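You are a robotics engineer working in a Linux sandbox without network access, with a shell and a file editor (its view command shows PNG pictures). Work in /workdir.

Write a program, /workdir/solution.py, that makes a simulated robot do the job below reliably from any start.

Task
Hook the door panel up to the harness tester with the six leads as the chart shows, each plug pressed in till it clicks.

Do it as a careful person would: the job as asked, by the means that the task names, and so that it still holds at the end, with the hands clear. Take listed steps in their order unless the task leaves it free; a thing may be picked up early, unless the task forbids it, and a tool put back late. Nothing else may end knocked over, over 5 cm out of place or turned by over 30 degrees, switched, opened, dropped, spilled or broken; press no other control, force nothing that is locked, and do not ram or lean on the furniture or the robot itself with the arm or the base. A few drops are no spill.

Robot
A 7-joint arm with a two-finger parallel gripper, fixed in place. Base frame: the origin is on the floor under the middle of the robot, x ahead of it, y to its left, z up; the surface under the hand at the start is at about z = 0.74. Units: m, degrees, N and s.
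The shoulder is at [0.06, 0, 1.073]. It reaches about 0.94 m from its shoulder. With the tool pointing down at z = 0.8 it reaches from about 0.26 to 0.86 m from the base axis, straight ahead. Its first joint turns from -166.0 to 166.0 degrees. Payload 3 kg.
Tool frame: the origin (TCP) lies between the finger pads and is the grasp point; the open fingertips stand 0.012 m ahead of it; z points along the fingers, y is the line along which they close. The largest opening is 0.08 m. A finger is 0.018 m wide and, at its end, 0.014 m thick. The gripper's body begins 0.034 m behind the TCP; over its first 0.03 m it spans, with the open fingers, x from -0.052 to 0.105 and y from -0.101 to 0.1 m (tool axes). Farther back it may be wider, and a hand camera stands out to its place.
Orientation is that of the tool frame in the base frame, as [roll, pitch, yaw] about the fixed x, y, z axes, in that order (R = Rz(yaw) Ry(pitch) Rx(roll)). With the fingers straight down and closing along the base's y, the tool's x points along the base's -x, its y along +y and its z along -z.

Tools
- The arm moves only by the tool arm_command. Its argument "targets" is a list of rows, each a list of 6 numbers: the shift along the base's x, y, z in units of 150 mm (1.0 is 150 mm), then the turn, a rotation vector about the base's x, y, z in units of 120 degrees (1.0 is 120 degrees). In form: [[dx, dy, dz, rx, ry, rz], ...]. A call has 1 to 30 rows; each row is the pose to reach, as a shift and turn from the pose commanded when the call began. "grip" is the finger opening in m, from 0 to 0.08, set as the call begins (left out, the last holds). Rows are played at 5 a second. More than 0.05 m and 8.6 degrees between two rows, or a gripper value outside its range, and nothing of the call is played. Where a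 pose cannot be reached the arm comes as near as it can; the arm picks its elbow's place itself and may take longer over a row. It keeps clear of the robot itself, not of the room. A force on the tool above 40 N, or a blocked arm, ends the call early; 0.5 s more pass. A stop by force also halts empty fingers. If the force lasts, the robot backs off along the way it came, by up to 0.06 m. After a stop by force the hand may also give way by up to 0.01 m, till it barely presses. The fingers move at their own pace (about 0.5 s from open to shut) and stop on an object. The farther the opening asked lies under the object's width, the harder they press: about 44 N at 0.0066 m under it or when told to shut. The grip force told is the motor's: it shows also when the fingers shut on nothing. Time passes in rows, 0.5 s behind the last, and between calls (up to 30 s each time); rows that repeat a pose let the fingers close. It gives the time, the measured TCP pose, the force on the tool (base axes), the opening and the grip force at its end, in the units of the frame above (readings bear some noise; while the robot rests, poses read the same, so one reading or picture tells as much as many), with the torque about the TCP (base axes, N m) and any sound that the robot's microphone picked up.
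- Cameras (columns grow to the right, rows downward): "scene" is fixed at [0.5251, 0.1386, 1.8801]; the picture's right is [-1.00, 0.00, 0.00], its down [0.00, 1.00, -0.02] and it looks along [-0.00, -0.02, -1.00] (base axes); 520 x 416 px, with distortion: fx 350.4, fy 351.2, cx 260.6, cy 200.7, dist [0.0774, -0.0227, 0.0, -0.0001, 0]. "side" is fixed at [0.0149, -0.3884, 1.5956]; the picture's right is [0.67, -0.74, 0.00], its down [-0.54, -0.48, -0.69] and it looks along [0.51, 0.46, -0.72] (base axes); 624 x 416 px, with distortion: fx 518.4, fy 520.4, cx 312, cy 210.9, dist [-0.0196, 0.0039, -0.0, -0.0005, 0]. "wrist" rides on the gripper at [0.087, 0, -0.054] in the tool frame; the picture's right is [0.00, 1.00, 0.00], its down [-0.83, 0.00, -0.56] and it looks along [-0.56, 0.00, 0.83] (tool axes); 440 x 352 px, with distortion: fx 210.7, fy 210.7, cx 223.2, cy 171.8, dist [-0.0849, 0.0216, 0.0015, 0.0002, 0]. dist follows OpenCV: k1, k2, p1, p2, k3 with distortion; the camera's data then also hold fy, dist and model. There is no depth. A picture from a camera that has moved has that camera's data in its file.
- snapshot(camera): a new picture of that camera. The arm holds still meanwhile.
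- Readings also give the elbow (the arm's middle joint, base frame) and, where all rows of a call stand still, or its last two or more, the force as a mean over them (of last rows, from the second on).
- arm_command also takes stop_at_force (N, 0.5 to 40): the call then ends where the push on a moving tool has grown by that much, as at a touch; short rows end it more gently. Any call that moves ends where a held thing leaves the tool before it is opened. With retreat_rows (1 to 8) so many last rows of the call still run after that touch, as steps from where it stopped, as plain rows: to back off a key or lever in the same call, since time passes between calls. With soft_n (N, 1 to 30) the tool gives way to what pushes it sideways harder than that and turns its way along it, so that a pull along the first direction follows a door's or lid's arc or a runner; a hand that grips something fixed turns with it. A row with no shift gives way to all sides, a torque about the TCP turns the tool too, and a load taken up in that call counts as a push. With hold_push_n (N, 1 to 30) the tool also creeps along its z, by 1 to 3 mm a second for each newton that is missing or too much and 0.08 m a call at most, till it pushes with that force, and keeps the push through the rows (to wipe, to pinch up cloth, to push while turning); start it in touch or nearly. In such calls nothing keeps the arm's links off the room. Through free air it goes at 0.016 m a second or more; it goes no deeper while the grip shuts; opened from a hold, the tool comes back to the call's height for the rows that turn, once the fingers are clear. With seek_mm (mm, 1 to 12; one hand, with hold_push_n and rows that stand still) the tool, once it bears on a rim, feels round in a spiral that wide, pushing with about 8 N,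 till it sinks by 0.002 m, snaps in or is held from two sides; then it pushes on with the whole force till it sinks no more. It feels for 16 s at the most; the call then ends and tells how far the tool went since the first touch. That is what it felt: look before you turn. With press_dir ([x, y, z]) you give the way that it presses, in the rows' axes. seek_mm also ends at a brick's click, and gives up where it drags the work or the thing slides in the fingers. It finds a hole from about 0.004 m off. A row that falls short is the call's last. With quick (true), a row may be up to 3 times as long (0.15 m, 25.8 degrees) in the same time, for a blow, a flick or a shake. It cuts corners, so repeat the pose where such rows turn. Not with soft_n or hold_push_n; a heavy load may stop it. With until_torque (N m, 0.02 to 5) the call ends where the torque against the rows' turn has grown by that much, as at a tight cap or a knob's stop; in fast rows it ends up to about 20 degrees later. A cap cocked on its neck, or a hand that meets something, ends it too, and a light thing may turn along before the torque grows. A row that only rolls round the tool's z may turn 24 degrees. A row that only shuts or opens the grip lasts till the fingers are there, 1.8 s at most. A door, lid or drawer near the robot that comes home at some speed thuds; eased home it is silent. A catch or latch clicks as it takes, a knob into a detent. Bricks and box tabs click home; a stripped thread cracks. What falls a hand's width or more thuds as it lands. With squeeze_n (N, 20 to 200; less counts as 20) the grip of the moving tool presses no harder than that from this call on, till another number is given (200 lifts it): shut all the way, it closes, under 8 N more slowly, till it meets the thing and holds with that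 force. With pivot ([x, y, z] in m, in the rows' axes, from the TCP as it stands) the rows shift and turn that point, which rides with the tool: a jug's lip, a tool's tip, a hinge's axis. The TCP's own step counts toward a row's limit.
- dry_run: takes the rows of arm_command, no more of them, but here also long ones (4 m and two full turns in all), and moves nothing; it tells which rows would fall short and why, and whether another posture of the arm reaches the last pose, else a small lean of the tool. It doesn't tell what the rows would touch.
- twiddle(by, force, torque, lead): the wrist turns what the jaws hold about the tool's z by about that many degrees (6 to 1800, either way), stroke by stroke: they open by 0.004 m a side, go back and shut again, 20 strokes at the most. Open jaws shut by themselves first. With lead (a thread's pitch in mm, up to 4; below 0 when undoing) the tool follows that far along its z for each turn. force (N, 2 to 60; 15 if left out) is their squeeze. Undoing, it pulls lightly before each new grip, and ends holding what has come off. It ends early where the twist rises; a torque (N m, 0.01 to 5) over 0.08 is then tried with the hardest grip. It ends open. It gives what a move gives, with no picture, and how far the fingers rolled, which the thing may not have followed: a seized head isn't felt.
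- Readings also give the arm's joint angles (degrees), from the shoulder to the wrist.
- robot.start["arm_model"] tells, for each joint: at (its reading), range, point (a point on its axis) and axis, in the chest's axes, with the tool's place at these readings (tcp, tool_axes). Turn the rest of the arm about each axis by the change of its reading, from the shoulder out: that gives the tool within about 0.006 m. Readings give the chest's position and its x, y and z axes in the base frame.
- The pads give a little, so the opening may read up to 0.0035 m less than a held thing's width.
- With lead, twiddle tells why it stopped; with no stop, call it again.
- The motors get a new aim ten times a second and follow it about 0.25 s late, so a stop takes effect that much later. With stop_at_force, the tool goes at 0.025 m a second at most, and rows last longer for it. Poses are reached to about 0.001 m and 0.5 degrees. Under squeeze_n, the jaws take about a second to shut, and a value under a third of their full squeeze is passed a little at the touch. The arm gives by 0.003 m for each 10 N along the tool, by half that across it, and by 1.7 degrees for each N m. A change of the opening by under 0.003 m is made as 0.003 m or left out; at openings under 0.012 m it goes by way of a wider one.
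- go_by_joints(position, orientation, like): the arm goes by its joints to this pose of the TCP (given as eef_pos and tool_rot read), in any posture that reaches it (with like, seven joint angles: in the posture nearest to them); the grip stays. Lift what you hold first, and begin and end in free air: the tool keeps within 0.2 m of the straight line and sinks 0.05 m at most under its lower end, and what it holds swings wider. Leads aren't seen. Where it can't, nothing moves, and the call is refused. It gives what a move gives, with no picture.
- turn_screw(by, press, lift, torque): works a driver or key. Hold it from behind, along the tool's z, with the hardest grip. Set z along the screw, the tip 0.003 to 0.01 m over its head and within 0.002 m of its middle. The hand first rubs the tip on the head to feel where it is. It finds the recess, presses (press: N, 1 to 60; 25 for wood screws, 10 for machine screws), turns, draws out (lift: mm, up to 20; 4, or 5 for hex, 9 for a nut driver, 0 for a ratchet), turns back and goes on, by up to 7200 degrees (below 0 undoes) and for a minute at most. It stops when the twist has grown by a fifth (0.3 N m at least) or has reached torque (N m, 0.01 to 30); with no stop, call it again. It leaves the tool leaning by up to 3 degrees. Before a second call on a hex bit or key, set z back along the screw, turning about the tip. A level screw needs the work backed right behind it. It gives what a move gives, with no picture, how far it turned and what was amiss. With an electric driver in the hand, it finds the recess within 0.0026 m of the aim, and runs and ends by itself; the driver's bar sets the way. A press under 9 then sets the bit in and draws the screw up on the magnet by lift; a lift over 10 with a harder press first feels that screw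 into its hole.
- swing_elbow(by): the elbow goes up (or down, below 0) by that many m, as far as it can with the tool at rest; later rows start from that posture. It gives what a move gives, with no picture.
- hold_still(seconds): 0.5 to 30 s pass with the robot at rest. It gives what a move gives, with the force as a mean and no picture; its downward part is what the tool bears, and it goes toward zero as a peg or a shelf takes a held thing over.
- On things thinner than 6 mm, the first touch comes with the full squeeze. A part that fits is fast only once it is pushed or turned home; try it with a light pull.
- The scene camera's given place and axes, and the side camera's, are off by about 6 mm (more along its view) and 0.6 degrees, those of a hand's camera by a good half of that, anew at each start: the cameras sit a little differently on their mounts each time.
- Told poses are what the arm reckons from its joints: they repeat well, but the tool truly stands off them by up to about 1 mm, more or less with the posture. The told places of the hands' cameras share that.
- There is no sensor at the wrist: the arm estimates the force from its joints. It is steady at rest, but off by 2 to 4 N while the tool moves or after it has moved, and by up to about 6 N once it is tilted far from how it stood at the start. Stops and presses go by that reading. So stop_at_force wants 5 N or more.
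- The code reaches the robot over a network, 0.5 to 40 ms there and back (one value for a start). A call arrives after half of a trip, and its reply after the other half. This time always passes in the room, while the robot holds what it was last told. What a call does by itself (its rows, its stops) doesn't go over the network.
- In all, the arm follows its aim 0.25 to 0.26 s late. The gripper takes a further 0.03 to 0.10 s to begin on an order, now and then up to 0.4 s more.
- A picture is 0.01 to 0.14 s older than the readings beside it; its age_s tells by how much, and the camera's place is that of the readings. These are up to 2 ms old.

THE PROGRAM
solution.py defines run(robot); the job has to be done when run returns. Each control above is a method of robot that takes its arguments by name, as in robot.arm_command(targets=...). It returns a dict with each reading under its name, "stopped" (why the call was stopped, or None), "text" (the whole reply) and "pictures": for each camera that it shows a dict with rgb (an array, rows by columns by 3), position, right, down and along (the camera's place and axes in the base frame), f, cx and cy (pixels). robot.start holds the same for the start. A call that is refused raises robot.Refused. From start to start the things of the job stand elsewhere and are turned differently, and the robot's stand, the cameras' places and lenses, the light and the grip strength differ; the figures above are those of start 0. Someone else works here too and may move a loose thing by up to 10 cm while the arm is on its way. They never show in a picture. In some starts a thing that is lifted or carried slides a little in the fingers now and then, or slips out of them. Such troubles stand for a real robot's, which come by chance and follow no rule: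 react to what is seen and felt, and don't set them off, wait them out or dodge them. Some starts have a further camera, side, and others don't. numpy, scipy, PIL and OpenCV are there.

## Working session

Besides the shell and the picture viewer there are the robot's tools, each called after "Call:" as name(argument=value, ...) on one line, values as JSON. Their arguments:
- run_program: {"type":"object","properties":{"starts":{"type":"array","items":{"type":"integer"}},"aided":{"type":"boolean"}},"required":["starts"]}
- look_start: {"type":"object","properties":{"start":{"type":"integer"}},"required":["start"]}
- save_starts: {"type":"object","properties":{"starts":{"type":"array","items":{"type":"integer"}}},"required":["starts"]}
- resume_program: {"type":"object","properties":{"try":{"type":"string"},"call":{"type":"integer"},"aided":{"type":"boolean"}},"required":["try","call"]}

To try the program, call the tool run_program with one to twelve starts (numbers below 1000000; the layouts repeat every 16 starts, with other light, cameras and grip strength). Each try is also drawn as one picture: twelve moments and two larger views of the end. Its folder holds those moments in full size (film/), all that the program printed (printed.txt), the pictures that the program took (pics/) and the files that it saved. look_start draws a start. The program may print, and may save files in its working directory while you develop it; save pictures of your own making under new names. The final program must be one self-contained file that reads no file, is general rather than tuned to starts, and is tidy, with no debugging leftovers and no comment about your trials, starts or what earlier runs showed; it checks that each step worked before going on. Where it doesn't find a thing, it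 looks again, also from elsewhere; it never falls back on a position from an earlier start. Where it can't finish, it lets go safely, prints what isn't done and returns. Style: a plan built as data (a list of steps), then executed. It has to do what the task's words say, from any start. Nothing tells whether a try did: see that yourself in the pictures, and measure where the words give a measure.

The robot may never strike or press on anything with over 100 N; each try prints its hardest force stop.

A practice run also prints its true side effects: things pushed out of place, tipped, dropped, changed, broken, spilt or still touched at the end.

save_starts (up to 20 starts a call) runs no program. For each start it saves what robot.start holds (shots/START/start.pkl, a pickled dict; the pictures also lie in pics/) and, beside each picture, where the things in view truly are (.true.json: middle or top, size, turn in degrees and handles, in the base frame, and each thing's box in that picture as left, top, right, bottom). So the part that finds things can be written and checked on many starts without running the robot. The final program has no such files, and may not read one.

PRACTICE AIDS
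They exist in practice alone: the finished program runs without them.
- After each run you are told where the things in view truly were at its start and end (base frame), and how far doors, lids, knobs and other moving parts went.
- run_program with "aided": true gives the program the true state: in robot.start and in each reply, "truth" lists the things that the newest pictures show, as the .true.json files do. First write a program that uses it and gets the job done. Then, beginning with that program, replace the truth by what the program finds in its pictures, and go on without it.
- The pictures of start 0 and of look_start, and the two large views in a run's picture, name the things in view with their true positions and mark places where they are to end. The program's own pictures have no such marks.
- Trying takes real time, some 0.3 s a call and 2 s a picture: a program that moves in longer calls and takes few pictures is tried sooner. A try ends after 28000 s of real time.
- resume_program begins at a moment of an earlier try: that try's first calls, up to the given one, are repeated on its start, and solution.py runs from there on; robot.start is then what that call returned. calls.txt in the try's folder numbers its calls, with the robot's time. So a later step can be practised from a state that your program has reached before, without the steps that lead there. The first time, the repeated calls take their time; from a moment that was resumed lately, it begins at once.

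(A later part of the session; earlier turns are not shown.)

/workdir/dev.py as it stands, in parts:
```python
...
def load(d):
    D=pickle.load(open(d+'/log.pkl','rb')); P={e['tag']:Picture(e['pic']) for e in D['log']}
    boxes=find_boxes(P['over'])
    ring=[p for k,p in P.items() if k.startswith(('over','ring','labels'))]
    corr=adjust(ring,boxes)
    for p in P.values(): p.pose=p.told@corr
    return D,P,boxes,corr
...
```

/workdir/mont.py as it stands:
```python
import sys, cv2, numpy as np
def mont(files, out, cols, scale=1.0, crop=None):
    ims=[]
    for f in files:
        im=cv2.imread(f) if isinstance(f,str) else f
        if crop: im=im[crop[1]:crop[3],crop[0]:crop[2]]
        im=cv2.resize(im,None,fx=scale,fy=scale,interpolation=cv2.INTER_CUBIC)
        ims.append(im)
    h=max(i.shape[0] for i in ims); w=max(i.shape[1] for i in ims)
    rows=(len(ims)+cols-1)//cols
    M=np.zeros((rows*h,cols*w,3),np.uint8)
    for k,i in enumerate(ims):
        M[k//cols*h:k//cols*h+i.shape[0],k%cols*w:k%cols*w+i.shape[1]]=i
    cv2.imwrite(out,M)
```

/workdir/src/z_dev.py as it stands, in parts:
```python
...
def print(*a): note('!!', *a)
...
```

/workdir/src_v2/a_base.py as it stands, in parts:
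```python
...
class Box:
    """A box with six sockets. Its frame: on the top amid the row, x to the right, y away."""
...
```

```bash
cd /workdir && cat src/e_plugs.py; ls runs; cat ns.sh nn.sh zoom.py show.py dev.py
```

```text
# ---------------------------------------------------------------- finding plugs

# A plug's frame: amid its body, z toward the nose, y across the wide side.
THICK, WIDE, LONG = 0.015, 0.018, 0.028
TIP = 0.0245                        # from the body's middle to the end of the nose
NOSE = 0.011
SLEEVE = (0.0038, 0.0022, -0.022)   # its radius at the body and at its end, and where it ends
CHROMA = {"red": (0.75, 0.135, 0.115), "orange": (0.635, 0.285, 0.08), "yellow": (0.52, 0.42, 0.06),
          "green": (0.16, 0.59, 0.25), "blue": (0.11, 0.27, 0.62)}
DULL = np.array([0.37, 0.33, 0.30], np.float32)
FACES = np.array([[0, 1, 3, 2], [4, 6, 7, 5], [0, 4, 5, 1], [2, 3, 7, 6], [0, 2, 6, 4], [1, 5, 7, 3]])
EDGES = np.array([(a, b) for a, b in itertools.combinations(range(8), 2) if a ^ b in (1, 2, 4)])
ROUND_FACE = np.array([[sum(((a, b) == pair) - ((b, a) == pair) for pair in zip(face, face[1:] + face))
                        for a, b in EDGES.tolist()] for face in FACES.tolist()], float)


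def block(low, high):
    """The eight corners of an upright block."""
    return np.array(list(itertools.product(*zip(low, high))), float)


def taper(z0, half0, z1, half1):
    corners = block((-1, -1, z0), (1, 1, z1))
    corners[0::2, :2] *= half0
    corners[1::2, :2] *= half1
    return corners


PLUG_PARTS = np.array([taper(-0.0135, (0.0073, 0.0088), 0.0135, (0.0073, 0.0088)),     # body
                       taper(0.0135, (0.0035, 0.005), TIP, (0.0035, 0.005)),           # nose
                       taper(-0.022, 0.0024, -0.0135, 0.0034),                         # sleeve
                       taper(-0.032, 0.0018, -0.023, 0.0018)])                         # cable


class View:
    """A hand-camera picture sorted into the leads' colours and black."""

    def __init__(self, picture, balance):
        self.picture = picture
        rgb = cv2.GaussianBlur(picture.rgb, (0, 0), 0.6) * balance
        light = rgb.sum(2, keepdims=True)
        tint = (rgb + 30 * DULL) / (light + 30) - DULL
        tones = np.array(list(CHROMA.values()), np.float32) - DULL
        lengths = np.linalg.norm(tones, axis=1)
        along = tint @ (tones / lengths[:, None]).T
        amount = np.clip((along / lengths - 0.5) * 4 + 0.5, 0, 1) * (along == along.max(2, keepdims=True))
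        self.colour = dict(zip(CHROMA, np.moveaxis(amount, 2, 0)))
        brown = (np.abs(tint - (0.03, 0.0, -0.03)).max(2) < 0.025) & (light[..., 0] > 90)
        table = np.median(light[brown]) if brown.mean() > 0.05 else np.median(light) * 0.6
        neutral = np.clip((0.055 - np.abs(tint + DULL - 1 / 3).max(2)) / 0.02, 0, 1)
        self.colour["white"] = np.clip((rgb[..., 2] / table - 0.38) / 0.14, 0, 1) * neutral
        self.dark = np.clip((0.52 - light[..., 0] / table) / 0.2, 0, 1) * (1 - amount.max(2))
        self.bare = (np.abs(tint - (0.03, 0.0, -0.03)).max(2) < 0.04) & (self.dark < 0.2)
        self.open = np.ones(light.shape[:2], np.float32)
        self.telling = {name: self.open.copy() for name in self.colour}

    def blank(self, corners, masks):
        """Clear the masks where a convex thing with these corners shows."""
        share = np.linspace(0, 1, 9)[:, None, None]
        points = (corners[EDGES[:, 0]] * share + corners[EDGES[:, 1]] * (1 - share)).reshape(-1, 3)
        points = points[apply(inverse(self.picture.pose), points)[:, 2] > 0.01]
        if len(points) > 2:
            outline = cv2.convexHull(np.rint(self.picture.project(points)).astype(np.int32))
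            for mask in masks:
                cv2.fillConvexPoly(mask, outline, 0.0)

    def own(self, colour):
        return self.colour[colour] * self.telling[colour] * self.open

    def clutter(self):
        return np.max([self.own(colour) for colour in self.colour], 0)

    def evidence(self, colour):
        """For each part of a plug, what every pixel says for it, summed along the rows."""
        own, dark, telling = self.own(colour), self.dark, self.telling[colour]
        other = np.clip(1 - own - dark, 0, 1)
        black = dark - other - 0.2 * own
        votes = [own - other * telling - 0.2 * dark, black, black, own - 0.3 * other * telling]
        return [np.cumsum(np.pad(v * self.open, 1), 1, dtype=np.float32) for v in votes]

    def filled(self, colour, points, size):
        """How far a patch of this size round each point has the colour, from 0 to 1."""
        distance = np.linalg.norm(points - self.picture.pose[:3, 3], axis=-1).mean()
        width = int(size * self.picture.focal[0] / distance) // 2 * 2 + 1
        return self.picture.sample(cv2.blur(self.own(colour), (width, width)), points)


class PlugFit:
    """Scores plug poses by how well their outlines enclose the right pixels."""

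    def __init__(self, views, colour):
        self.views = [(view.picture, view.evidence(colour)) for view in views]

    def scores(self, positions, rotations):
        """About 1 for a plug that is there, by pose and view."""
        corners = np.einsum("nij,pcj->npci", rotations, PLUG_PARTS) + positions[:, None, None]
        share = ((np.arange(5) + 0.5) / 5)[:, None].astype(np.float32)
        scores = []
        for picture, sums in self.views:
            pixels = picture.project(corners).astype(np.float32)
            a = pixels[:, :, FACES[:, 2]] - pixels[:, :, FACES[:, 0]]
            b = pixels[:, :, FACES[:, 3]] - pixels[:, :, FACES[:, 1]]
            outline = (a[..., 0] * b[..., 1] > a[..., 1] * b[..., 0]) @ ROUND_FACE
            first, span = pixels[:, :, EDGES[:, 0]], pixels[:, :, EDGES[:, 1]] - pixels[:, :, EDGES[:, 0]]
            spots = (first[..., None, :] + span[..., None, :] * share).reshape(len(pixels), 4, -1, 2)
            read = np.stack([cv2.remap(sums[part], spots[:, part, :, 0] + 0.5, spots[:, part, :, 1] + 1,
                                       cv2.INTER_LINEAR, borderMode=cv2.BORDER_REPLICATE)
                             for part in range(4)], 1).reshape(len(pixels), 4, 12, -1).mean(-1)
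            depth = apply(inverse(picture.pose), positions.mean(0))[2]
            scores.append((read * outline * span[..., 1]).sum((1, 2))
                          / (0.027 * picture.focal[0] / depth) ** 2)
        return np.array(scores).T

    def climb(self, poses_of, start, spread, cost=None, rounds=10, count=120):
        """The best (score, pose) near start, where poses_of maps values to poses."""
        def merit(values):
            poses = poses_of(values)
            return self.scores(*poses).mean(1) - (cost(*poses) if cost else 0)

        best = climb(merit, start, spread, rounds, count, count // 8)[None]
        return merit(best)[0], frame(*(part[0] for part in poses_of(best)))

    def lying(self, centre, floor):
        """The best (score, pose) of a plug that lies flat near this centre."""
        fits = []
        for roll, half in ((0, THICK / 2), (90, WIDE / 2)):
            def poses_of(v):
                spin = Rotation.from_rotvec(np.outer(v[:, 2], Z), degrees=True).as_matrix()
                return (np.c_[v[:, :2], np.full(len(v), floor + half)],
                        spin @ turn(Y, 90) @ turn(Z, roll))
            trials = np.array([(*centre[:2], yaw) for yaw in range(0, 360, 10)])
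            yaw = trials[self.scores(*poses_of(trials)).mean(1).argmax(), 2]
            fits += [self.climb(poses_of, (*centre[:2], yaw + flip), (0.002, 0.002, 8), rounds=7, count=64)
                     for flip in (0, 180)]
        return max(fits, key=lambda fit: fit[0])

    def free(self, centre):
        """The best (score, pose) of a plug near this centre, however it is turned."""
        trials = Rotation.random(600, random_state=0).as_matrix()
        order = np.argsort(-self.scores(np.tile(centre, (600, 1)), trials).mean(1))
        seeds = []
        for rotation in trials[order]:
            if len(seeds) < 3 and all(rotation[:, 2] @ seed[:, 2] < 0.6 for seed in seeds):
                seeds.append(rotation)

        def under_table(positions, rotations):
            lowest = (rotations[:, 2] @ PLUG_PARTS[:2].reshape(-1, 3).T).min(1) + positions[:, 2]
            return 40 * np.maximum(TABLE_Z - 0.001 - lowest, 0)

        fits = [self.climb(lambda v: (v[:, :3], seed @ Rotation.from_rotvec(v[:, 3:], degrees=True).as_matrix()),
                           (*centre, 0, 0, 0), (0.002,) * 3 + (12, 12, 25), under_table)
                for seed in seeds + [seeds[0] @ turn(Y, 180)]]
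        return max(fits, key=lambda fit: fit[0])

    def best(self, centre):
        """A flat pose where it explains the pictures nearly as well as any, else the free one."""
        free = self.free(centre)
        if free[1][2, 3] < TABLE_Z + 0.018:
            flat = self.lying(free[1][:3, 3], TABLE_Z)
            if flat[0] > free[0] - 0.05:
                return flat
        return free

    def score(self, pose):
        return self.scores(pose[None, :3, 3], pose[None, :3, :3]).mean()

    def near(self, pose):
        """The best (score, pose) by a small level shift and turn."""
        def poses_of(v):
            spin = Rotation.from_rotvec(np.outer(v[:, 2], Z), degrees=True).as_matrix()
            return pose[:3, 3] + np.c_[v[:, :2], np.zeros(len(v))], spin @ pose[:3, :3]

        return self.climb(poses_of, (0, 0, 0), (0.002, 0.002, 4), rounds=7, count=80)


def find_plugs(views, colour, around, reach):
    """The plugs of this colour that all the views show near a point, as (score, pose)."""
    offsets = np.arange(-reach, reach, 0.003)
    layers = np.array([plane_points(frame((*around[:2], TABLE_Z + z)), offsets, offsets)
                       for z in np.r_[np.arange(0.008, 0.05, 0.005), np.arange(0.055, 0.14, 0.008)]])
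    filled = np.array([np.min([view.filled(colour, layer, 0.013) for view in views], 0)
                       for layer in layers])
    points, fit, plugs = layers[filled > 0.6], PlugFit(views, colour), []
    merit = filled[filled > 0.6] - 3 * (points[:, 2] - TABLE_Z)
    while len(points) and len(plugs) < 4:
        seed = points[merit.argmax()]
        plugs.append(fit.best(points[np.linalg.norm(points - seed, axis=1) < 0.012].mean(0)))
        apart = [np.linalg.norm(np.cross(points - centre, unit(centre - view.picture.pose[:3, 3])), axis=1)
                 for view in views for centre in (seed, plugs[-1][1][:3, 3])]
        keep = np.min(apart, 0) > 0.017
        points, merit = points[keep], merit[keep]
    return sorted((plug for plug in plugs if plug[0] > 0.45), key=lambda plug: -plug[0])


def is_empty(views, colour, socket):
    """Whether all views show a socket's hole, or none shows the plug's colour above it."""
    def read(view, mask, size, point):
        return view.picture.sample(cv2.blur(mask, (size, size)), point[None, None]).item()

    hole = min(read(view, view.dark, 3, socket) for view in views)
    plug = max(read(view, view.colour[colour], 7, socket + Z * LONG / 2) for view in views)
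    return hole > 0.45 or (plug < 0.15 and colour != "white")


def cable_runs(views, colour, around, reach):
    """Places where the views show a single cable of this colour, as low as they allow, as (point, heading)."""
    offsets, points = np.arange(-reach, reach, 0.002), np.zeros((0, 3))
    masks = [cv2.dilate(view.own(colour), np.ones((3, 3))) for view in views]
    for z in np.arange(0.002, 0.16, 0.004):
        layer = plane_points(frame((*around[:2], TABLE_Z + z)), offsets, offsets)
        found = layer[np.min([view.picture.sample(mask, layer) for view, mask in zip(views, masks)], 0) > 0.5]
        for pixel in np.rint(views[0].picture.project(found)).astype(int).tolist():
            cv2.circle(masks[0], pixel, 2, 0.0, -1)
        points = np.vstack([points, found])
    runs = []
    for index in np.unique(np.floor(points / 0.012), axis=0, return_index=True)[1]:
        near = points[np.linalg.norm((points - points[index]) * (1, 1, 0.5), axis=1) < 0.012]
        if len(near) > 12:
            (across, along), axes = np.linalg.eigh(np.cov(near[:, :2].T))
            if across < 0.003 ** 2 and along > 3 * across:
                runs.append((near.mean(0), heading(axes[:, 1])))
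    return runs
002_start0
003_start0
004_start0
005_start0
006_start0
007_start0
008_start0
009_start0
010_start1
010_start10
010_start12
010_start4
011_start0
011_start10
012_start10
013_start10
014_start10
015_start0
015_start1
015_start10
015_start12
015_start7
015_start9
016_start10
016_start12
017_start16
017_start17
017_start18
017_start19
017_start20
017_start21
017_start22
017_start23
017_start24
017_start25
017_start26
017_start27
018_start16
019_start16
020_start16
021_start16
022_start16
022_start19
023_start21
023_start22
#!/bin/bash
# one line per step
./nn.sh $1 400 | python -c "
import sys,re
out=''
for l in sys.stdin:
    l=l.strip()
    if l.startswith('{'): continue
    m=re.match(r'== (\w+) (\w+) (\d) call (\d+) t (\d+)',l)
    if m: out+='\n%s%s%s@%s'%(m[1][0],m[2][0].upper(),m[3],m[4]); continue
    m=re.match(r'grasp@.*ang (-?\d+) w(\d) lean (\d+)',l)
    if m: out+=' g%s/%s/l%s'%(m[1],'nw'[int(m[2])],m[3]); continue
    m=re.match(r'hold@\d+ \[(.*?)\] (-?\d+) w\d ov(\d+).*match ([\d.]+) (\w+)',l)
    if m: out+=' h%s,ov%s%s'%(m[2],m[3],'' if m[5]=='used' else '?' if float(m[4])>0.26 else '!'); continue
    m=re.match(r'looks@\d+ (\w+) match ([\d.]+) rise ([-\d.]+) true(.*)',l)
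    if m: out+=' L%s(%s,%s%s)'%(m[1][0],m[2],m[3],m[4].replace(' ','')); continue
    m=re.match(r'felt@\d+ (.*)',l)
    if m: out+=' f'+m[1]; continue
    m=re.match(r'call (\d+) (\S+) F \[.*?\] ?(.*)',l)
    if m:
        w=m[2].split('/'); r=m[3]
        if 'untwist' in w: out+=' U'
        elif w[-1]=='enter' and 'SANK' in r: out+=' SNAP' if 'snap' in r else ' sank'
        elif w[-1] in('thumb','ease') and r in ('','snap'): out+=' snap' if r else ''
        elif 'TOUCH' in r: out+=' T:'+w[-2]
        else: out+=' [%s %s %s]'%(m[1],'/'.join(w[-2:]),r[:55])
        continue
    m=re.match(r'!! \w+ lead into \w+ socket \d: (.*)',l)
    if m: out+=' !!'+m[1][:50]; continue
    out+=' | '+l[:110]
print(out.strip())
"
#!/bin/bash
# compact notes
grep -v "feel_rise/touch F.*the force on the tool changed" runs/$1/notes.txt | sed -e 's/stopped in row [0-9]*: //' -e 's/it sank and bears again, or is held from two sides;/SANK/' -e 's/the force on the tool changed by as much as was aske/TOUCH/' -e 's/ \[\]$//' -e 's/  */ /g' -e 's/, /,/g' | cut -c1-${2:-130}
# zoom.py rundir box index from to : crops round a socket in all wrist pictures
from dev import *
D=pickle.load(open('runs/'+sys.argv[1]+'/log.pkl','rb')); b=Box('',*D['bench'][sys.argv[2]=='P']); s=b.sockets[int(sys.argv[3])-1]; ims=[]
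for e in D['log']:
    if e['kind']=='pic' and e['cam']=='wrist' and int(sys.argv[4])<=e['n']<=int(sys.argv[5]):
        p=Picture(e['pic'],D['corr']); u,v=p.project(s+Z*0.01); dist=np.linalg.norm(s-p.pose[:3,3])
        if 20<u<420 and 20<v<320 and dist<0.32:
            im=crop(p,frame(s+Z*0.0135,turn(Z,b.place[3]+90)@turn(X,180)),int(0.035*210/dist),1); im=cv2.resize(cv2.copyMakeBorder(p.rgb[...,::-1].astype(np.uint8),200,200,200,200,0)[int(v)+200-int(8/dist):int(v)+200+int(8/dist),int(u)+200-int(8/dist):int(u)+200+int(8/dist)],(200,200),interpolation=cv2.INTER_CUBIC)
            cv2.putText(im,str(e['n']),(3,12),0,0.45,(0,255,255),1); ims.append(im)
mont(ims[:21],'v/show.png',7,1); print(len(ims))
# usage: show.py rundir from_call to_call [cols scale]   -> v/show.png
from dev import *
d=glob.glob('runs/'+sys.argv[1])[0]; a,b=int(sys.argv[2]),int(sys.argv[3])
cols=int(sys.argv[4]) if len(sys.argv)>4 else 4; sc=float(sys.argv[5]) if len(sys.argv)>5 else 1.0
only=sys.argv[6] if len(sys.argv)>6 else None
D=pickle.load(open(d+'/log.pkl','rb')); L=D['log']; ims=[]
for i,e in enumerate(L):
    if e['kind']!='pic' or not a<=e['n']<=b: continue
    if only and not any(o in ' '.join(e['stack']+[e['cam']]) for o in only.split(',')): continue
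    p=Picture(e['pic'],D['corr'] if e['cam']=='wrist' else np.eye(4))
    im=cv2.resize(p.rgb[...,::-1].astype(np.uint8),None,fx=sc,fy=sc,interpolation=cv2.INTER_CUBIC)
    for f in L[i+1:i+6]:
        if f['kind']=='hold' and f['n']==e['n']: draw(im,p,e['pose']@Hold(*f['hold']).pose,sc)
        if f['kind']=='plugs' and f['n']-e['n']<=2:
            for T in f['plugs']: draw(im,p,T,sc)
    cv2.putText(im,'%d %s'%(e['n'],' '.join(s for s in e['stack'] if s not in('snap','view','run'))[-40:]),(3,12),0,0.45,(0,255,255),1); ims.append(im)
mont(ims,'v/show.png',cols,1); print(len(ims))
import pickle,sys,time,glob,json
for f in sorted(glob.glob('/workdir/src/[a-y]_*.py')): exec(open(f).read(),globals())
from mont import mont
np.set_printoptions(precision=4,suppress=True,linewidth=160)
def load(d):
    D=pickle.load(open(d+'/log.pkl','rb')); P={e['tag']:Picture(e['pic']) for e in D['log']}
    boxes=find_boxes(P['over'])
    ring=[p for k,p in P.items() if k.startswith(('over','ring','labels'))]
    corr=adjust(ring,boxes)
    for p in P.values(): p.pose=p.told@corr
    return D,P,boxes,corr
def balance_of(p,panel):
    lab=p.sample(p.rgb,plane_points(panel.pose,np.arange(-0.16,0.16,0.001),np.arange(-0.04,-0.027,0.001))).reshape(-1,3)
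    g=lab.sum(1); w=lab[g>np.percentile(g,70)].mean(0); return w.mean()/w
def draw(im,p,T,sc=1,col=(255,255,0),off=(0,0)):
    for part in PLUG_PARTS[:3]:
        uv=(p.project(apply(T,part))-off+0.5)*sc-0.5
        for a,b in EDGES: cv2.line(im,tuple(np.rint(uv[a]*16).astype(int)),tuple(np.rint(uv[b]*16).astype(int)),col,1,cv2.LINE_AA,4)
def crop(p,T,r=32,sc=4):
    u,v=np.rint(p.project(T[:3,3])).astype(int)
    big=cv2.copyMakeBorder(p.rgb[...,::-1].astype(np.uint8),400,400,400,400,0)
    u=np.clip(u,-300,700);v=np.clip(v,-300,600)
    im=cv2.resize(big[v-r+400:v+r+400,u-r+400:u+r+400],None,fx=sc,fy=sc,interpolation=cv2.INTER_CUBIC); draw(im,p,T,sc,off=(u-r,v-r)); return im
class Fake:
    def __init__(s): s.start=pickle.load(open(sorted(glob.glob('/workdir/shots/*/start.pkl'))[0],'rb'))
def offline(rundir,call,start=None):
    """A Job as it stood at a logged call (views = the two newest look pictures)."""
    D=pickle.load(open('/workdir/runs/%s/log.pkl'%rundir,'rb')); f=Fake()
    k=int(rundir.split('start')[1])
    for cand in (k,k%16):
        if glob.glob('/workdir/shots/%d/start.pkl'%cand): f.start=pickle.load(open('/workdir/shots/%d/start.pkl'%cand,'rb')); break
    job=Job(f); job.arm.correction,job.balance,job.wiring=D['corr'],D['balance'],D['wiring']
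    b=job.bench=Bench(Box('tester',*D['bench'][0]),Box('panel',*D['bench'][1]),D['bench'][2])
    e=[e for e in D['log'] if e['kind']=='state' and e['n']<=call][-1]
    for box,face,place in zip(b.boxes,D['faces'],e['places']): box.face,box.place=face,place
    b.seated={(getattr(b,k[0]),k[1]):v for k,v in e['seated'].items()}
    job.last_seen=dict(e['last_seen']); b.litter={k:np.float32(v) for k,v in e['litter'].items()}; job.lead=e['tag'][0]
    job.views=[]
    for e in [e for e in D['log'] if e['kind']=='pic' and e['n']<=call and 'look_at' in e['stack']][-2:]:
        job.arm.state=dict([m for m in D['log'] if m['kind']=='move' and m['n']<e['n']][-1]['r'])
        job.snap=lambda: Picture(e['pic'],D['corr']); job.views.append(job.view())
    job.arm.state=dict([m for m in D['log'] if m['kind']=='move' and m['n']<=call][-1]['r'])
    return job,D
```

```bash
cd /workdir && ls runs/023_start22 runs/023_start22/film | head -40; ./ns.sh 023_start22 | cut -c1-420; ./ns.sh 023_start21 | cut -c1-300
```

```text
runs/023_start22:
calls.txt
film
film.png
log.pkl
notes.txt
pics
printed.txt
solution.py

runs/023_start22/film:
00_0s.png
01_57s.png
02_130s.png
03_230s.png
04_365s.png
05_594s.png
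06_925s.png
07_1138s.png
08_1409s.png
09_1740s.png
10_2258s.png
11_2583s.png
wP5@23 g50/n/l40 h46,ov164? h6,ov92 h5,ov97 SNAP LT(0.26,-0.4[0])
wT3@52 U g90/w/l0 h86,ov175? h11,ov119 h5,ov234 T:enter h3,ov157 h5,ov146 SNAP LT(0.24,-0.2[0])
bP2@91 g60/n/l30 h56,ov136? h10,ov46 h9,ov80 SNAP LT(0.29,-0.1)
bT4@121 g90/n/l12 h85,ov82 h10,ov2 !!held like this,the plug cannot go into its socket [146 put_down/carry ] T:put_down | put down at [-0.31,0.08] call 147 U
bT4@152 g90/w/l12 h84,ov62 h12,ov0 !!held like this,the plug cannot go into its socket T:put_down | put down at [-0.31,0.08] call 170
bT4@173 g60/w/l30 h55,ov158? h10,ov47 h8,ov84 [195 enter [-7.1,-0.1,-4.4]] h7,ov83? h4,ov81 [204 enter [-2.2,-1.8,-4.3]] h2,ov70? h-1,ov105 T:sweep [213 enter [-5.8,3.5,-3.8]] h-1,ov75? !!the plug did not go into its socket T:put_down | put down at [-0.32,0.07] call 219
bT4@222 fNone g80/w/l10 h35,ov0! T:stand_up !!something was in the way | put down at [-0.31,0.08] call 251
bT4@254 g60/w/l30 h33,ov120 h4,ov117! h-1,ov121 sank h-0,ov121? [283 feel_rise/touch the held thing left the tool; the commanded pose is] f11.4 snap [286 thumb the held thing left the tool; the commanded pose is] !!the arm stopped: the held thing left the tool; the U
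bT4@292 f2.7 f2.9 f3.2 f2.5 f2.5 [322 draw_out pop] | drawn out@322 h11,ov206 sank h11,ov203? f2.8 f1.8 snap f0.6
rP1@346 g60/w/l30 h55,ov186? h5,ov96 h5,ov106 SNAP LT(0.36,0.2[0])
rT2@373 U g90/n/l0 h81,ov189? h7,ov116 h8,ov114 sank h9,ov115? f2.8 snap f-0.0
gP6@411 g60/w/l30 h55,ov163? h6,ov58 h6,ov80 SNAP LT(0.28,-0.5[0])
gT5@440 U g90/w/l0 h91,ov201? h13,ov99 h13,ov109 SNAP LF(0.24,1.3[0]) f0.7
yT1@476 g60/w/l30 h56,ov142? h6,ov81 h6,ov88 SNAP LT(0.32,-0.1[0])
yP3@506 g-90/w/l0 h92,ov203? h-9,ov119 h-10,ov118 h-6,ov125? h-10,ov111 sank h-6,ov118? f4.4 f4.0 f3.8 f3.6 f1.9 !!the plug has not gone home
yP3@562 f1.9 f2.1 f2.1 f1.9 f1.9 | drawn out@591 h12,ov159 sank h16,ov144? f2.5 f2.4 f2.3 f2.3 f2.2 !!the plug has not gone home
yP3@623 f2.2 f2.0 f2.0 f1.9 f1.9 | drawn out@652 h12,ov141 sank h15,ov135? f2.7 [665 thumb the force on the tool passed its limit at 40 N (the] f1.9 f1.8 f1.7 f1.7 !!the plug has not gone home
yP3@683 f1.8 f1.6 f1.7 f1.7 f1.7 | drawn out@712 h13,ov146 sank h15,ov139? f2.5 f2.5 f2.4 f2.2 f2.1 !!the plug has not gone home
yP3@744 f1.8 f2.1 f2.0 f1.9 f2.1 | drawn out@773 h12,ov146 sank h15,ov135? f2.8 f2.3 f2.2 f2.1 f2.1 !!the plug has not gone home
yP3@805 f2.1 f2.1 f2.0 f2.1 f1.9 | drawn out@834 h11,ov185 sank h14,ov161? f2.1 f2.2 f2.1 f2.0 f2.2 !!the plug has not gone home
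yP3@866 f2.0 f2.1 f2.1 f2.0 f1.9 | drawn out@895 h13,ov151 sank h14,ov149? f2.3 f2.5 f2.4 f2.1 f2.2 !!the plug has not gone home U
yP3@929 f2.4 f2.3 f2.0 f1.9 f2.1 | drawn out@958 h12,ov162 sank h15,ov149? f2.7 f2.4 f2.1 f2.1 f2.1 !!the plug has not gone home
oT6@990 g60/w/l30 h56,ov147? h8,ov71 h6,ov104 SNAP LT(0.29,0.3[0])
oP4@1017 g60/w/l30 h56,ov184? h8,ov90 h8,ov61 SNAP LT(0.34,0.5[0])
yP3@1051 f2.3 f2.3 f2.1 f2.1 f2.3 | drawn out@1080 h12,ov170 [1087 enter the force on the tool passed its limit at 40 N (the sna] LF(0.28,3.6[2]) f2.7 f2.1 f1.9 f1.9 f2.2 !!the plug has not gone home
yP3@1112 f2.2 f1.8 f1.8 f1.9 f1.9 [1141 draw_out pop] | drawn out@1141 h13,ov139 sank h15,ov135? f2.6 f2.2 f2.3 f2.1 f2.0 !!the plug has not gone home
yP3@1173 f2.0 f2.0 f2.1 f2.0 f2.0 | drawn out@1202 h13,ov132 sank h14,ov139? f2.8 f2.4 f2.1 f2.5 f2.2 !!the plug has not gone home U
yP3@1236 f2.5 f2.2 f2.4 f2.1 f2.1 | drawn out@1265 h13,ov143 sank h14,ov149? f2.4 f2.4 f2.4 f2.4 f2.0 !!the plug has not gone home
yP3@1297 f1.9 f2.0 f2.2 f1.9 f2.0 | drawn out@1326 h12,ov175 SNAP LF(0.28,3.2[2]) f2.4 f1.8 f1.8 f1.8 f1.8 !!the plug has not gone home
yP3@1358 f1.9 f1.6 f2.0 f1.9 f1.9 [1387 draw_out pop] | drawn out@1387 h13,ov134 sank h15,ov131? f3.1 f2.0 f2.2 f2.1 f2.0 !!the plug has not gone home U | !! Not done: yellow lead into panel socket 3 | END seated 11 t 2583 cpu 95
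wP5@23 g60/w/l30 h55,ov143? h11,ov75 h14,ov70 SNAP LT(0.28,0.1[0])
wT3@51 g60/n/l15 h56,ov181? h3,ov143 h2,ov165 SNAP LF(0.26,1.4[0]) f0.9 T:let_go T:let_go
bP2@86 g60/w/l30 h53,ov121? h10,ov32 h12,ov54 [112 enter [-1.4,-3.2,-5.6]] h13,ov70 !!the arm fell short
bP2@117 f6.5 snap f0.6
bT4@134 g80/n/l12 T:come_round T:come_round h82,ov106 h16,ov14 h15,ov24 sank h25,ov57 h18,ov22 sank h23,ov42? f5.9 snap f0.4
rP1@187 g60/w/l30 h56,ov139? h10,ov56 h11,ov56 SNAP LT(0.36,0.1[0])
rT2@215 g90/w/l12 h86,ov48 h13,ov2 !!held like this,the plug cannot go into its socket T:put_down | put down at [-0.38,-0.08] call 235
rT2@238 g90/w/l18 h85,ov44 h15,ov1 !!held like this,the plug cannot go into its socket [257 put_down/touch ] | put down at [-0.38,-0.03] call 257 U
rT2@262 g60/w/l30 !!the fingers stand at 0.0226 m: the plug is askew o | put down at [-0.38,-0.06] call 274
rT2@277 g80/n/l29 h77,ov158? h12,ov60 h13,ov57 sank h19,ov69! f4.8 snap f0.7
gP6@314 g60/w/l30 T:come_round h55,ov127? h9,ov46 h9,ov49 sank h16,ov58 f5.8 f5.1 f5.1 f4.8 snap f1.2
gT5@367 U g90/w/l0 T:come_round !!something was in the way
gT5@388 g90/w/l0 T:come_round T:come_round !!the fingers closed to 0.0090 m,which is no plug U
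gT5@407 | pinched [-0.036,0.0,0.004] opening 0.0032 call 420 !!the plug has to be laid elsewhere first | put down at [0.37,0.09] call 422
gT5@425 g80/w/l10 h76,ov144? h12,ov43 h15,ov58 SNAP LT(0.30,0.7[0])
yT1@453 g70/w/l23 h66,ov9 h7,ov4 !!held like this,the plug cannot go into its socket | put down at [0.28,0.14] call 473
yT1@477 g60/w/l30 h59,ov179? h4,ov106 h9,ov100 h7,ov101 SNAP LF(0.15,1.0[0]) f0.4
yP3@519 U g60/n/l30 !!the fingers stand at 0.0223 m: the plug is askew o | put down at [-0.37,0.07] call 533
yP3@536 g60/w/l30 h57,ov194? h2,ov110 h2,ov105 SNAP LT(0.38,-0.1[0])
oT6@562 g60/w/l30 h58,ov153? h7,ov65 h7,ov67 SNAP LT(0.32,0.2[0])
oP4@589 g30/n/l35 h49,ov163 h9,ov80 h11,ov77 SNAP LF(0.08,0.1[0]) f2.7 f0.5 | !! All twelve plugs have clicked home. | END seated 12 t 1332 cpu 65
```

```bash
cd /workdir && cat > v/_e.py <<'E'
from dev import *
ims=[]
for r in ('022_start16','022_start19','023_start21','023_start22'):
    D=pickle.load(open('runs/'+r+'/log.pkl','rb'))
    P=[e for e in D['log'] if e['kind']=='pic' and e['cam']=='wrist' and 'inspect' in ' '.join(e['stack'])] or [e for e in D['log'] if e['kind']=='pic' and e['cam']=='wrist'][-2:]
    for e in (P[0],P[-1]): ims.append(cv2.resize(e['pic']['rgb'][...,::-1],None,fx=1.1,fy=1.1,interpolation=cv2.INTER_CUBIC))
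mont(ims,'v/show.png',4,1)
E
PYTHONPATH=. python v/_e.py
```

```text
Traceback (most recent call last):
  File "/workdir/v/_e.py", line 1, in <module>
    from dev import *
  File "/workdir/dev.py", line 2, in <module>
    for f in sorted(glob.glob('/workdir/src/[a-y]_*.py')): exec(open(f).read(),globals())
                                                           ~~~~^^^^^^^^^^^^^^^^^^^^^^^^^^
  File "<string>", line 5, in <module>
ModuleNotFoundError: No module named 'cv2'
```

View /workdir/v/show.png

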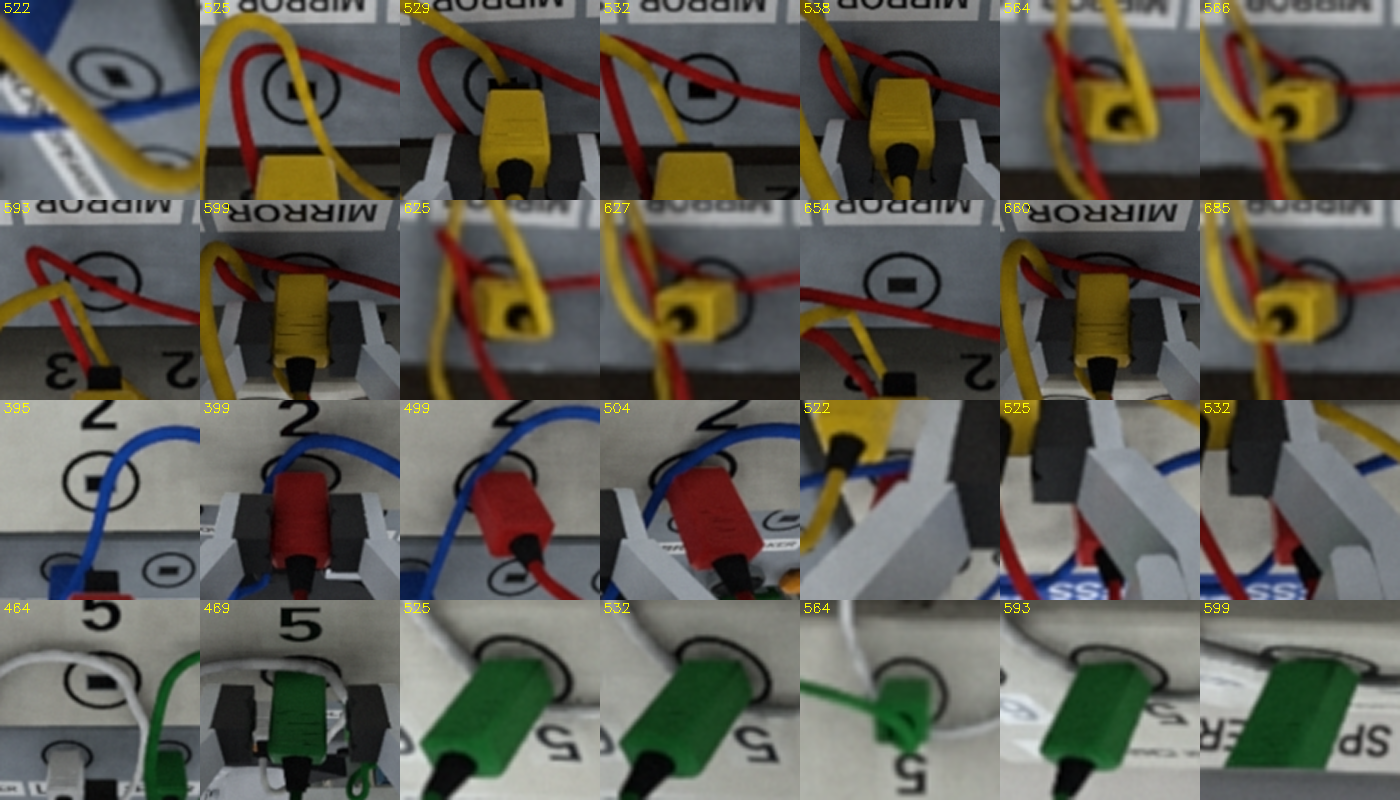

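```bash
cd /workdir && echo $PYTHONPATH; mv v/_e.py t_end.py; python t_end.py
```

```text
(no output)
```

View /workdir/v/show.png

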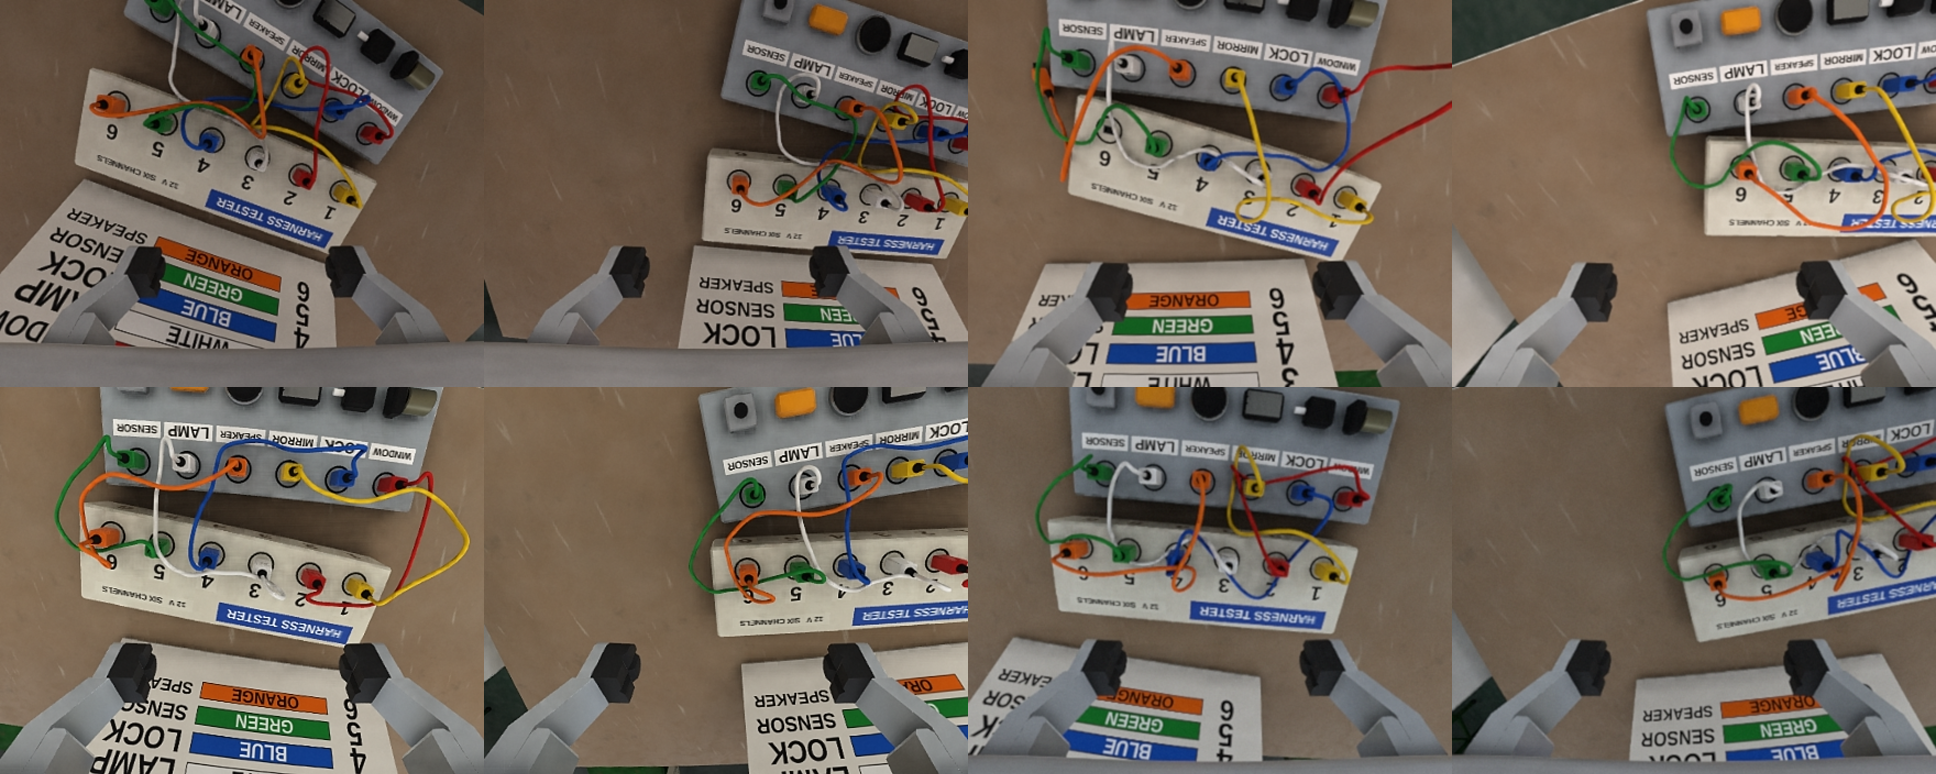

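```bash
cd /workdir && cat > t_z.py <<'E'
from dev import *
for r in sys.argv[1:]:
    D=pickle.load(open('runs/'+r+'/log.pkl','rb')); B={'T':Box('',*D['bench'][0]),'P':Box('',*D['bench'][1])}
    H=collections.defaultdict(list)
    for e in D['log']:
        if e['kind']=='pic' and e.get('truth'):
            for t in e['truth']:
                if t['name'].endswith('plug'):
                    for k,b in B.items():
                        d=np.linalg.norm((b.sockets-t['centre'])[:,:2],axis=1); z=round((t['centre'][2]-(0.809 if k=='T' else 0.783))*1000,1)
                        if d.min()<0.012 and z<8:
                            key=t['name'][0]+k+str(d.argmin()+1)
                            if not H[key] or abs(H[key][-1][1]-z)>0.4: H[key].append((e['n'],z))
    print(r, ' | '.join('%s %s'%(k,' '.join('%d:%.0f'%x for x in v[:8])) for k,v in H.items() if max(z for _,z in v)>0.6))
E
python t_z.py 023_start22 023_start21 022_start16 022_start19 017_start1[6-9] 2>&1 | cut -c1-500; for s in 16 17 18 19 20 21 22 23 24 25 26 27; do python t_z.py 017_start$s | cut -c1-400; done; ./ns.sh 022_start16 | cut -c1-250;  ./ns.sh 022_start19 | cut -c1-250
```

```text
023_start22 rT2 399:2 413:0 538:1 1114:2 | gT5 469:0 479:1 1082:2 | yP3 538:4 564:2 685:1 720:2 1360:1 1395:3 1423:2
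023_start21 rT2 302:3 316:0 | gP6 343:4 372:0
022_start16 yP3 615:1 688:0
022_start19 oP4 542:1
Traceback (most recent call last):
  File "/workdir/t_z.py", line 3, in <module>
    D=pickle.load(open('runs/'+r+'/log.pkl','rb')); B={'T':Box('',*D['bench'][0]),'P':Box('',*D['bench'][1])}
                  ~~~~^^^^^^^^^^^^^^^^^^^^^^^^^^^
FileNotFoundError: [Errno 2] No such file or directory: 'runs/017_start1[6-9]/log.pkl'
017_start16 
017_start17 
017_start18 
017_start19 
017_start20 
017_start21 
017_start22 
017_start23 
017_start24 
017_start25 
017_start26 
017_start27 
wP5@25 g60/w/l30 h57,ov151? h21,ov80 !!the arm fell short T:put_down | put down at [0.34,0.14] call 47
wP5@50 g60/w/l30 h57,ov162? h18,ov67 h26,ov99 SNAP LT(0.25,0.1[0]) f0.9
wT3@88 g70/n/l20 h83,ov204 h19,ov143 h28,ov79 sank f6.5 snap f1.5 f1.4 !!the plug has not gone home U
wT3@127 f1.4 f1.1
bP2@141 g60/n/l30 h56,ov139? h16,ov56 h16,ov83 f7.2 f6.9 snap f1.6 !!the plug has not gone home
bP2@179 f1.6 f1.3 f1.1
bT4@196 g90/n/l12 [206 fetch/pick the held thing left the tool; the commanded pose is] !!the arm stopped: the held thing left the tool; the | put down at [-0.28,0.01] call 208
bT4@212 g90/w/l12 h86,ov59 h23,ov0 !!held like this,the plug cannot go into its socket | put down at [-0.28,0.01] call 234
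bT4@236 g90/w/l12 h86,ov79? h23,ov24 !!held like this,the plug cannot go into its socket | put down at [-0.28,0.01] call 254
bT4@256 g50/w/l40 !!the fingers stand at 0.0209 m: the plug is askew o | put down at [-0.27,0.07] call 269
bT4@271 g80/w/l16 h74,ov75? h16,ov20 !!held like this,the plug cannot go into its socket | put down at [-0.28,0.01] call 289
bT4@291 g90/w/l12 h86,ov92? h21,ov32 h21,ov53 sank f6.0 snap f1.1
rP1@323 U g60/w/l30 h56,ov174? h15,ov84 h17,ov93 SNAP LT(0.22,0.7[0]) f2.1 f1.7 f1.6 !!the plug has not gone home
rP1@362 f1.6 f1.5 f1.4 [381 draw_out pop] | drawn out@381 h12,ov117 SNAP LT(0.24,-0.3[0]) f1.3 f1.2
rT2@399 g90/w/l0 !!the fingers stand at 0.0209 m: the plug is askew o | put down at [-0.38,-0.04] call 416 U
rT2@421 g70/w/l3 T:come_round h78,ov190? h20,ov125 h20,ov127 SNAP LT(0.34,0.2[0]) f1.3 f1.0
gP6@454 g80/n/l10 h76,ov210? h18,ov118 h18,ov124 SNAP LT(0.27,0.3[0]) f1.9 f1.0
gT5@491 g90/n/l0 h91,ov234? h89,ov234 h77,ov203 h27,ov129 h28,ov141 SNAP LT(0.23,0.1[0]) f1.8 f1.2
yT1@536 g60/w/l30 h57,ov118? h16,ov51 h16,ov59 f4.9 snap f1.0
yP3@572 U g-90/w/l0 h92,ov143? h-18,ov122 h-18,ov122 T:enter sank f5.8 snap f3.4 f3.0 !!the plug has not gone home
yP3@613 f3.6 [622 thumb the force on the tool passed its limit at 40 N (the] f3.6 f2.5 [632 draw_out pop] | drawn out@632 h12,ov174 sank f3.7 f3.4 f3.3 !!the plug has not gone home
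yP3@652 f3.7 snap f2.0 f1.8 [671 draw_out pop] | drawn out@671 h8,ov151 h9,ov149 SNAP LT(0.30,-0.5[0]) f1.5 f1.2
oT6@697 g80/w/l16 [707 fetch/pick the held thing left the tool; the commanded pose is] !!the arm stopped: the held thing left the tool; the | put down at [0.28,0.08] call 710
oT6@713 g80/w/l16 T:come_round h77,ov41? h19,ov14 !!held like this,the plug cannot go into its socket | put down at [0.28,0.11] call 739 U
oT6@743 g60/n/l30 h57,ov195? h14,ov142 h15,ov116 SNAP LF(0.07,0.3[0]) f1.4 f1.1
oP4@777 g80/w/l10 h77,ov166? h19,ov96 h28,ov129 h27,ov101 SNAP LT(0.34,0.1[0]) f1.1 U | !! All twelve plugs have clicked home. | END seated 12 t 1658 cpu 87
wP5@23 g60/w/l30 h56,ov156? h16,ov96 h15,ov91 SNAP LT(0.22,0.2[0]) f0.6
wT3@56 U g90/n/l5 T:come_round T:come_round h76,ov233 h21,ov147 h17,ov214 SNAP LF(0.17,0.2[0]) f0.5
bP2@97 g60/w/l30 h54,ov138? h18,ov52 h26,ov106 h11,ov71 SNAP LT(0.31,0.7) f1.4 f0.6
bT4@143 g90/n/l25 h96,ov229? h26,ov133 h26,ov143 SNAP LT(0.27,0.3) f0.8
rP1@174 g60/w/l30 h56,ov162? h15,ov79 h15,ov79 SNAP LT(0.34,0.2[0]) f0.7
rT2@205 g70/w/l20 h66,ov165? h16,ov99 h17,ov91 SNAP LT(0.34,0.6[0]) f1.6 f1.1
gP6@240 g60/w/l30 h55,ov152? h19,ov67 h19,ov68 sank f6.1 f4.7 snap f1.2
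gT5@280 U g90/n/l0 h82,ov175 h24,ov71 h23,ov102 SNAP LT(0.21,0.9[0]) f1.1
yT1@315 g60/w/l30 h56,ov147? h15,ov78 h15,ov76 SNAP LT(0.33,-0.0[0]) f0.3
yP3@349 g60/n/l30 h58,ov202? h14,ov137 h15,ov136 sank f5.4 snap f0.9
oT6@381 U g50/w/l40 [392 fetch/pick the force on the tool passed its limit at 40 N (the] !!the fingers stand at 0.0270 m: the plug is askew o | put down at [0.28,0.05] call 396
oT6@398 g70/w/l32 !!the plug is no longer where it lay U
oT6@411 | pinched [-0.111,0.0,0.004] opening 0.003 call 424 !!the plug has to be laid elsewhere first | put down at [0.28,-0.04] call 427
oT6@429 g80/w/l10 !!the fingers stand at 0.0213 m: the plug is askew o | put down at [0.34,-0.01] call 443
oT6@446 g80/n/l10 !!the plug is no longer where it lay U
oT6@459 | pinched [-0.059,0.0,0.004] opening 0.003 call 476 !!the plug has to be laid elsewhere first | put down at [0.34,-0.01] call 480
oT6@482 g60/n/l30 h56,ov212? h17,ov129 h17,ov126 SNAP LF(0.06,-0.1[0]) f0.6
oP4@513 g60/w/l30 h54,ov180? h13,ov103 h16,ov113 SNAP LT(0.35,0.8[1]) f1.7 f0.8 [551 let_go the force on the tool passed its limit at 44 N (the] [552 look_at/travel pop,thud] | !! the tester has been shifted by 0.027 m | !! the panel has been shifted
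oT6@560 fNone | no grasp [[0.211,0.003,0.014]] !!the hand has no room to take the lead
oT6@583 fNone | no grasp [[0.211,0.003,0.014]] !!the hand has no room to take the lead
oT6@602 fNone | no grasp [[0.21,0.004,0.015]] | pinched [0.044,0.0,0.004] opening 0.003 call 625 !!the plug has to be laid elsewhere first | put down at [0.28,-0.02] call 627
oT6@629 fNone g70/w/l20 h66,ov175? h17,ov93 h17,ov94 SNAP LT(0.28,0.2[0]) f0.6 | !! All twelve plugs have clicked home. | END seated 12 t 1365 cpu 92
```

```bash
cd /workdir && python zoom.py 023_start22 T 4 186 346; grep -n -E "^ *(18[6-9]|19[0-9]) " runs/023_start22/calls.txt | cut -c1-200; head -c 600 runs/023_start22/calls.txt
```

```text
14
186:186 413.8 s arm_command
187:187 417.9 s arm_command
188:188 419.2 s arm_command
189:189 419.3 s snapshot
190:190 424.5 s arm_command
191:191 425.4 s arm_command
192:192 425.4 s snapshot
193:193 427.4 s arm_command
194:194 428.6 s arm_command
195:195 445.3 s arm_command
196:196 445.4 s snapshot
197:197 446.8 s arm_command
198:198 448.5 s arm_command
199:199 448.5 s snapshot
1 2.9 s arm_command
2 2.9 s snapshot
3 8.1 s arm_command
4 9.9 s arm_command
5 9.9 s snapshot
6 13.4 s arm_command
7 13.5 s snapshot
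8 16.8 s arm_command
9 16.8 s snapshot
10 20.0 s arm_command
11 20.0 s snapshot
12 22.9 s arm_command
13 22.9 s snapshot
14 27.4 s arm_command
15 27.4 s snapshot
16 31.7 s arm_command
17 31.7 s snapshot
18 34.3 s arm_command
19 34.3 s snapshot
20 41.6 s arm_command
21 41.6 s snapshot
22 44.2 s arm_command
23 44.3 s snapshot
24 49.5 s arm_command
25 49.5 s snapshot
26 51.5 s arm_command
27 51.5 s snapshot
28 57.3 s arm_command
29 57.3 s snapshot
30 58.1 s arm_comm
```

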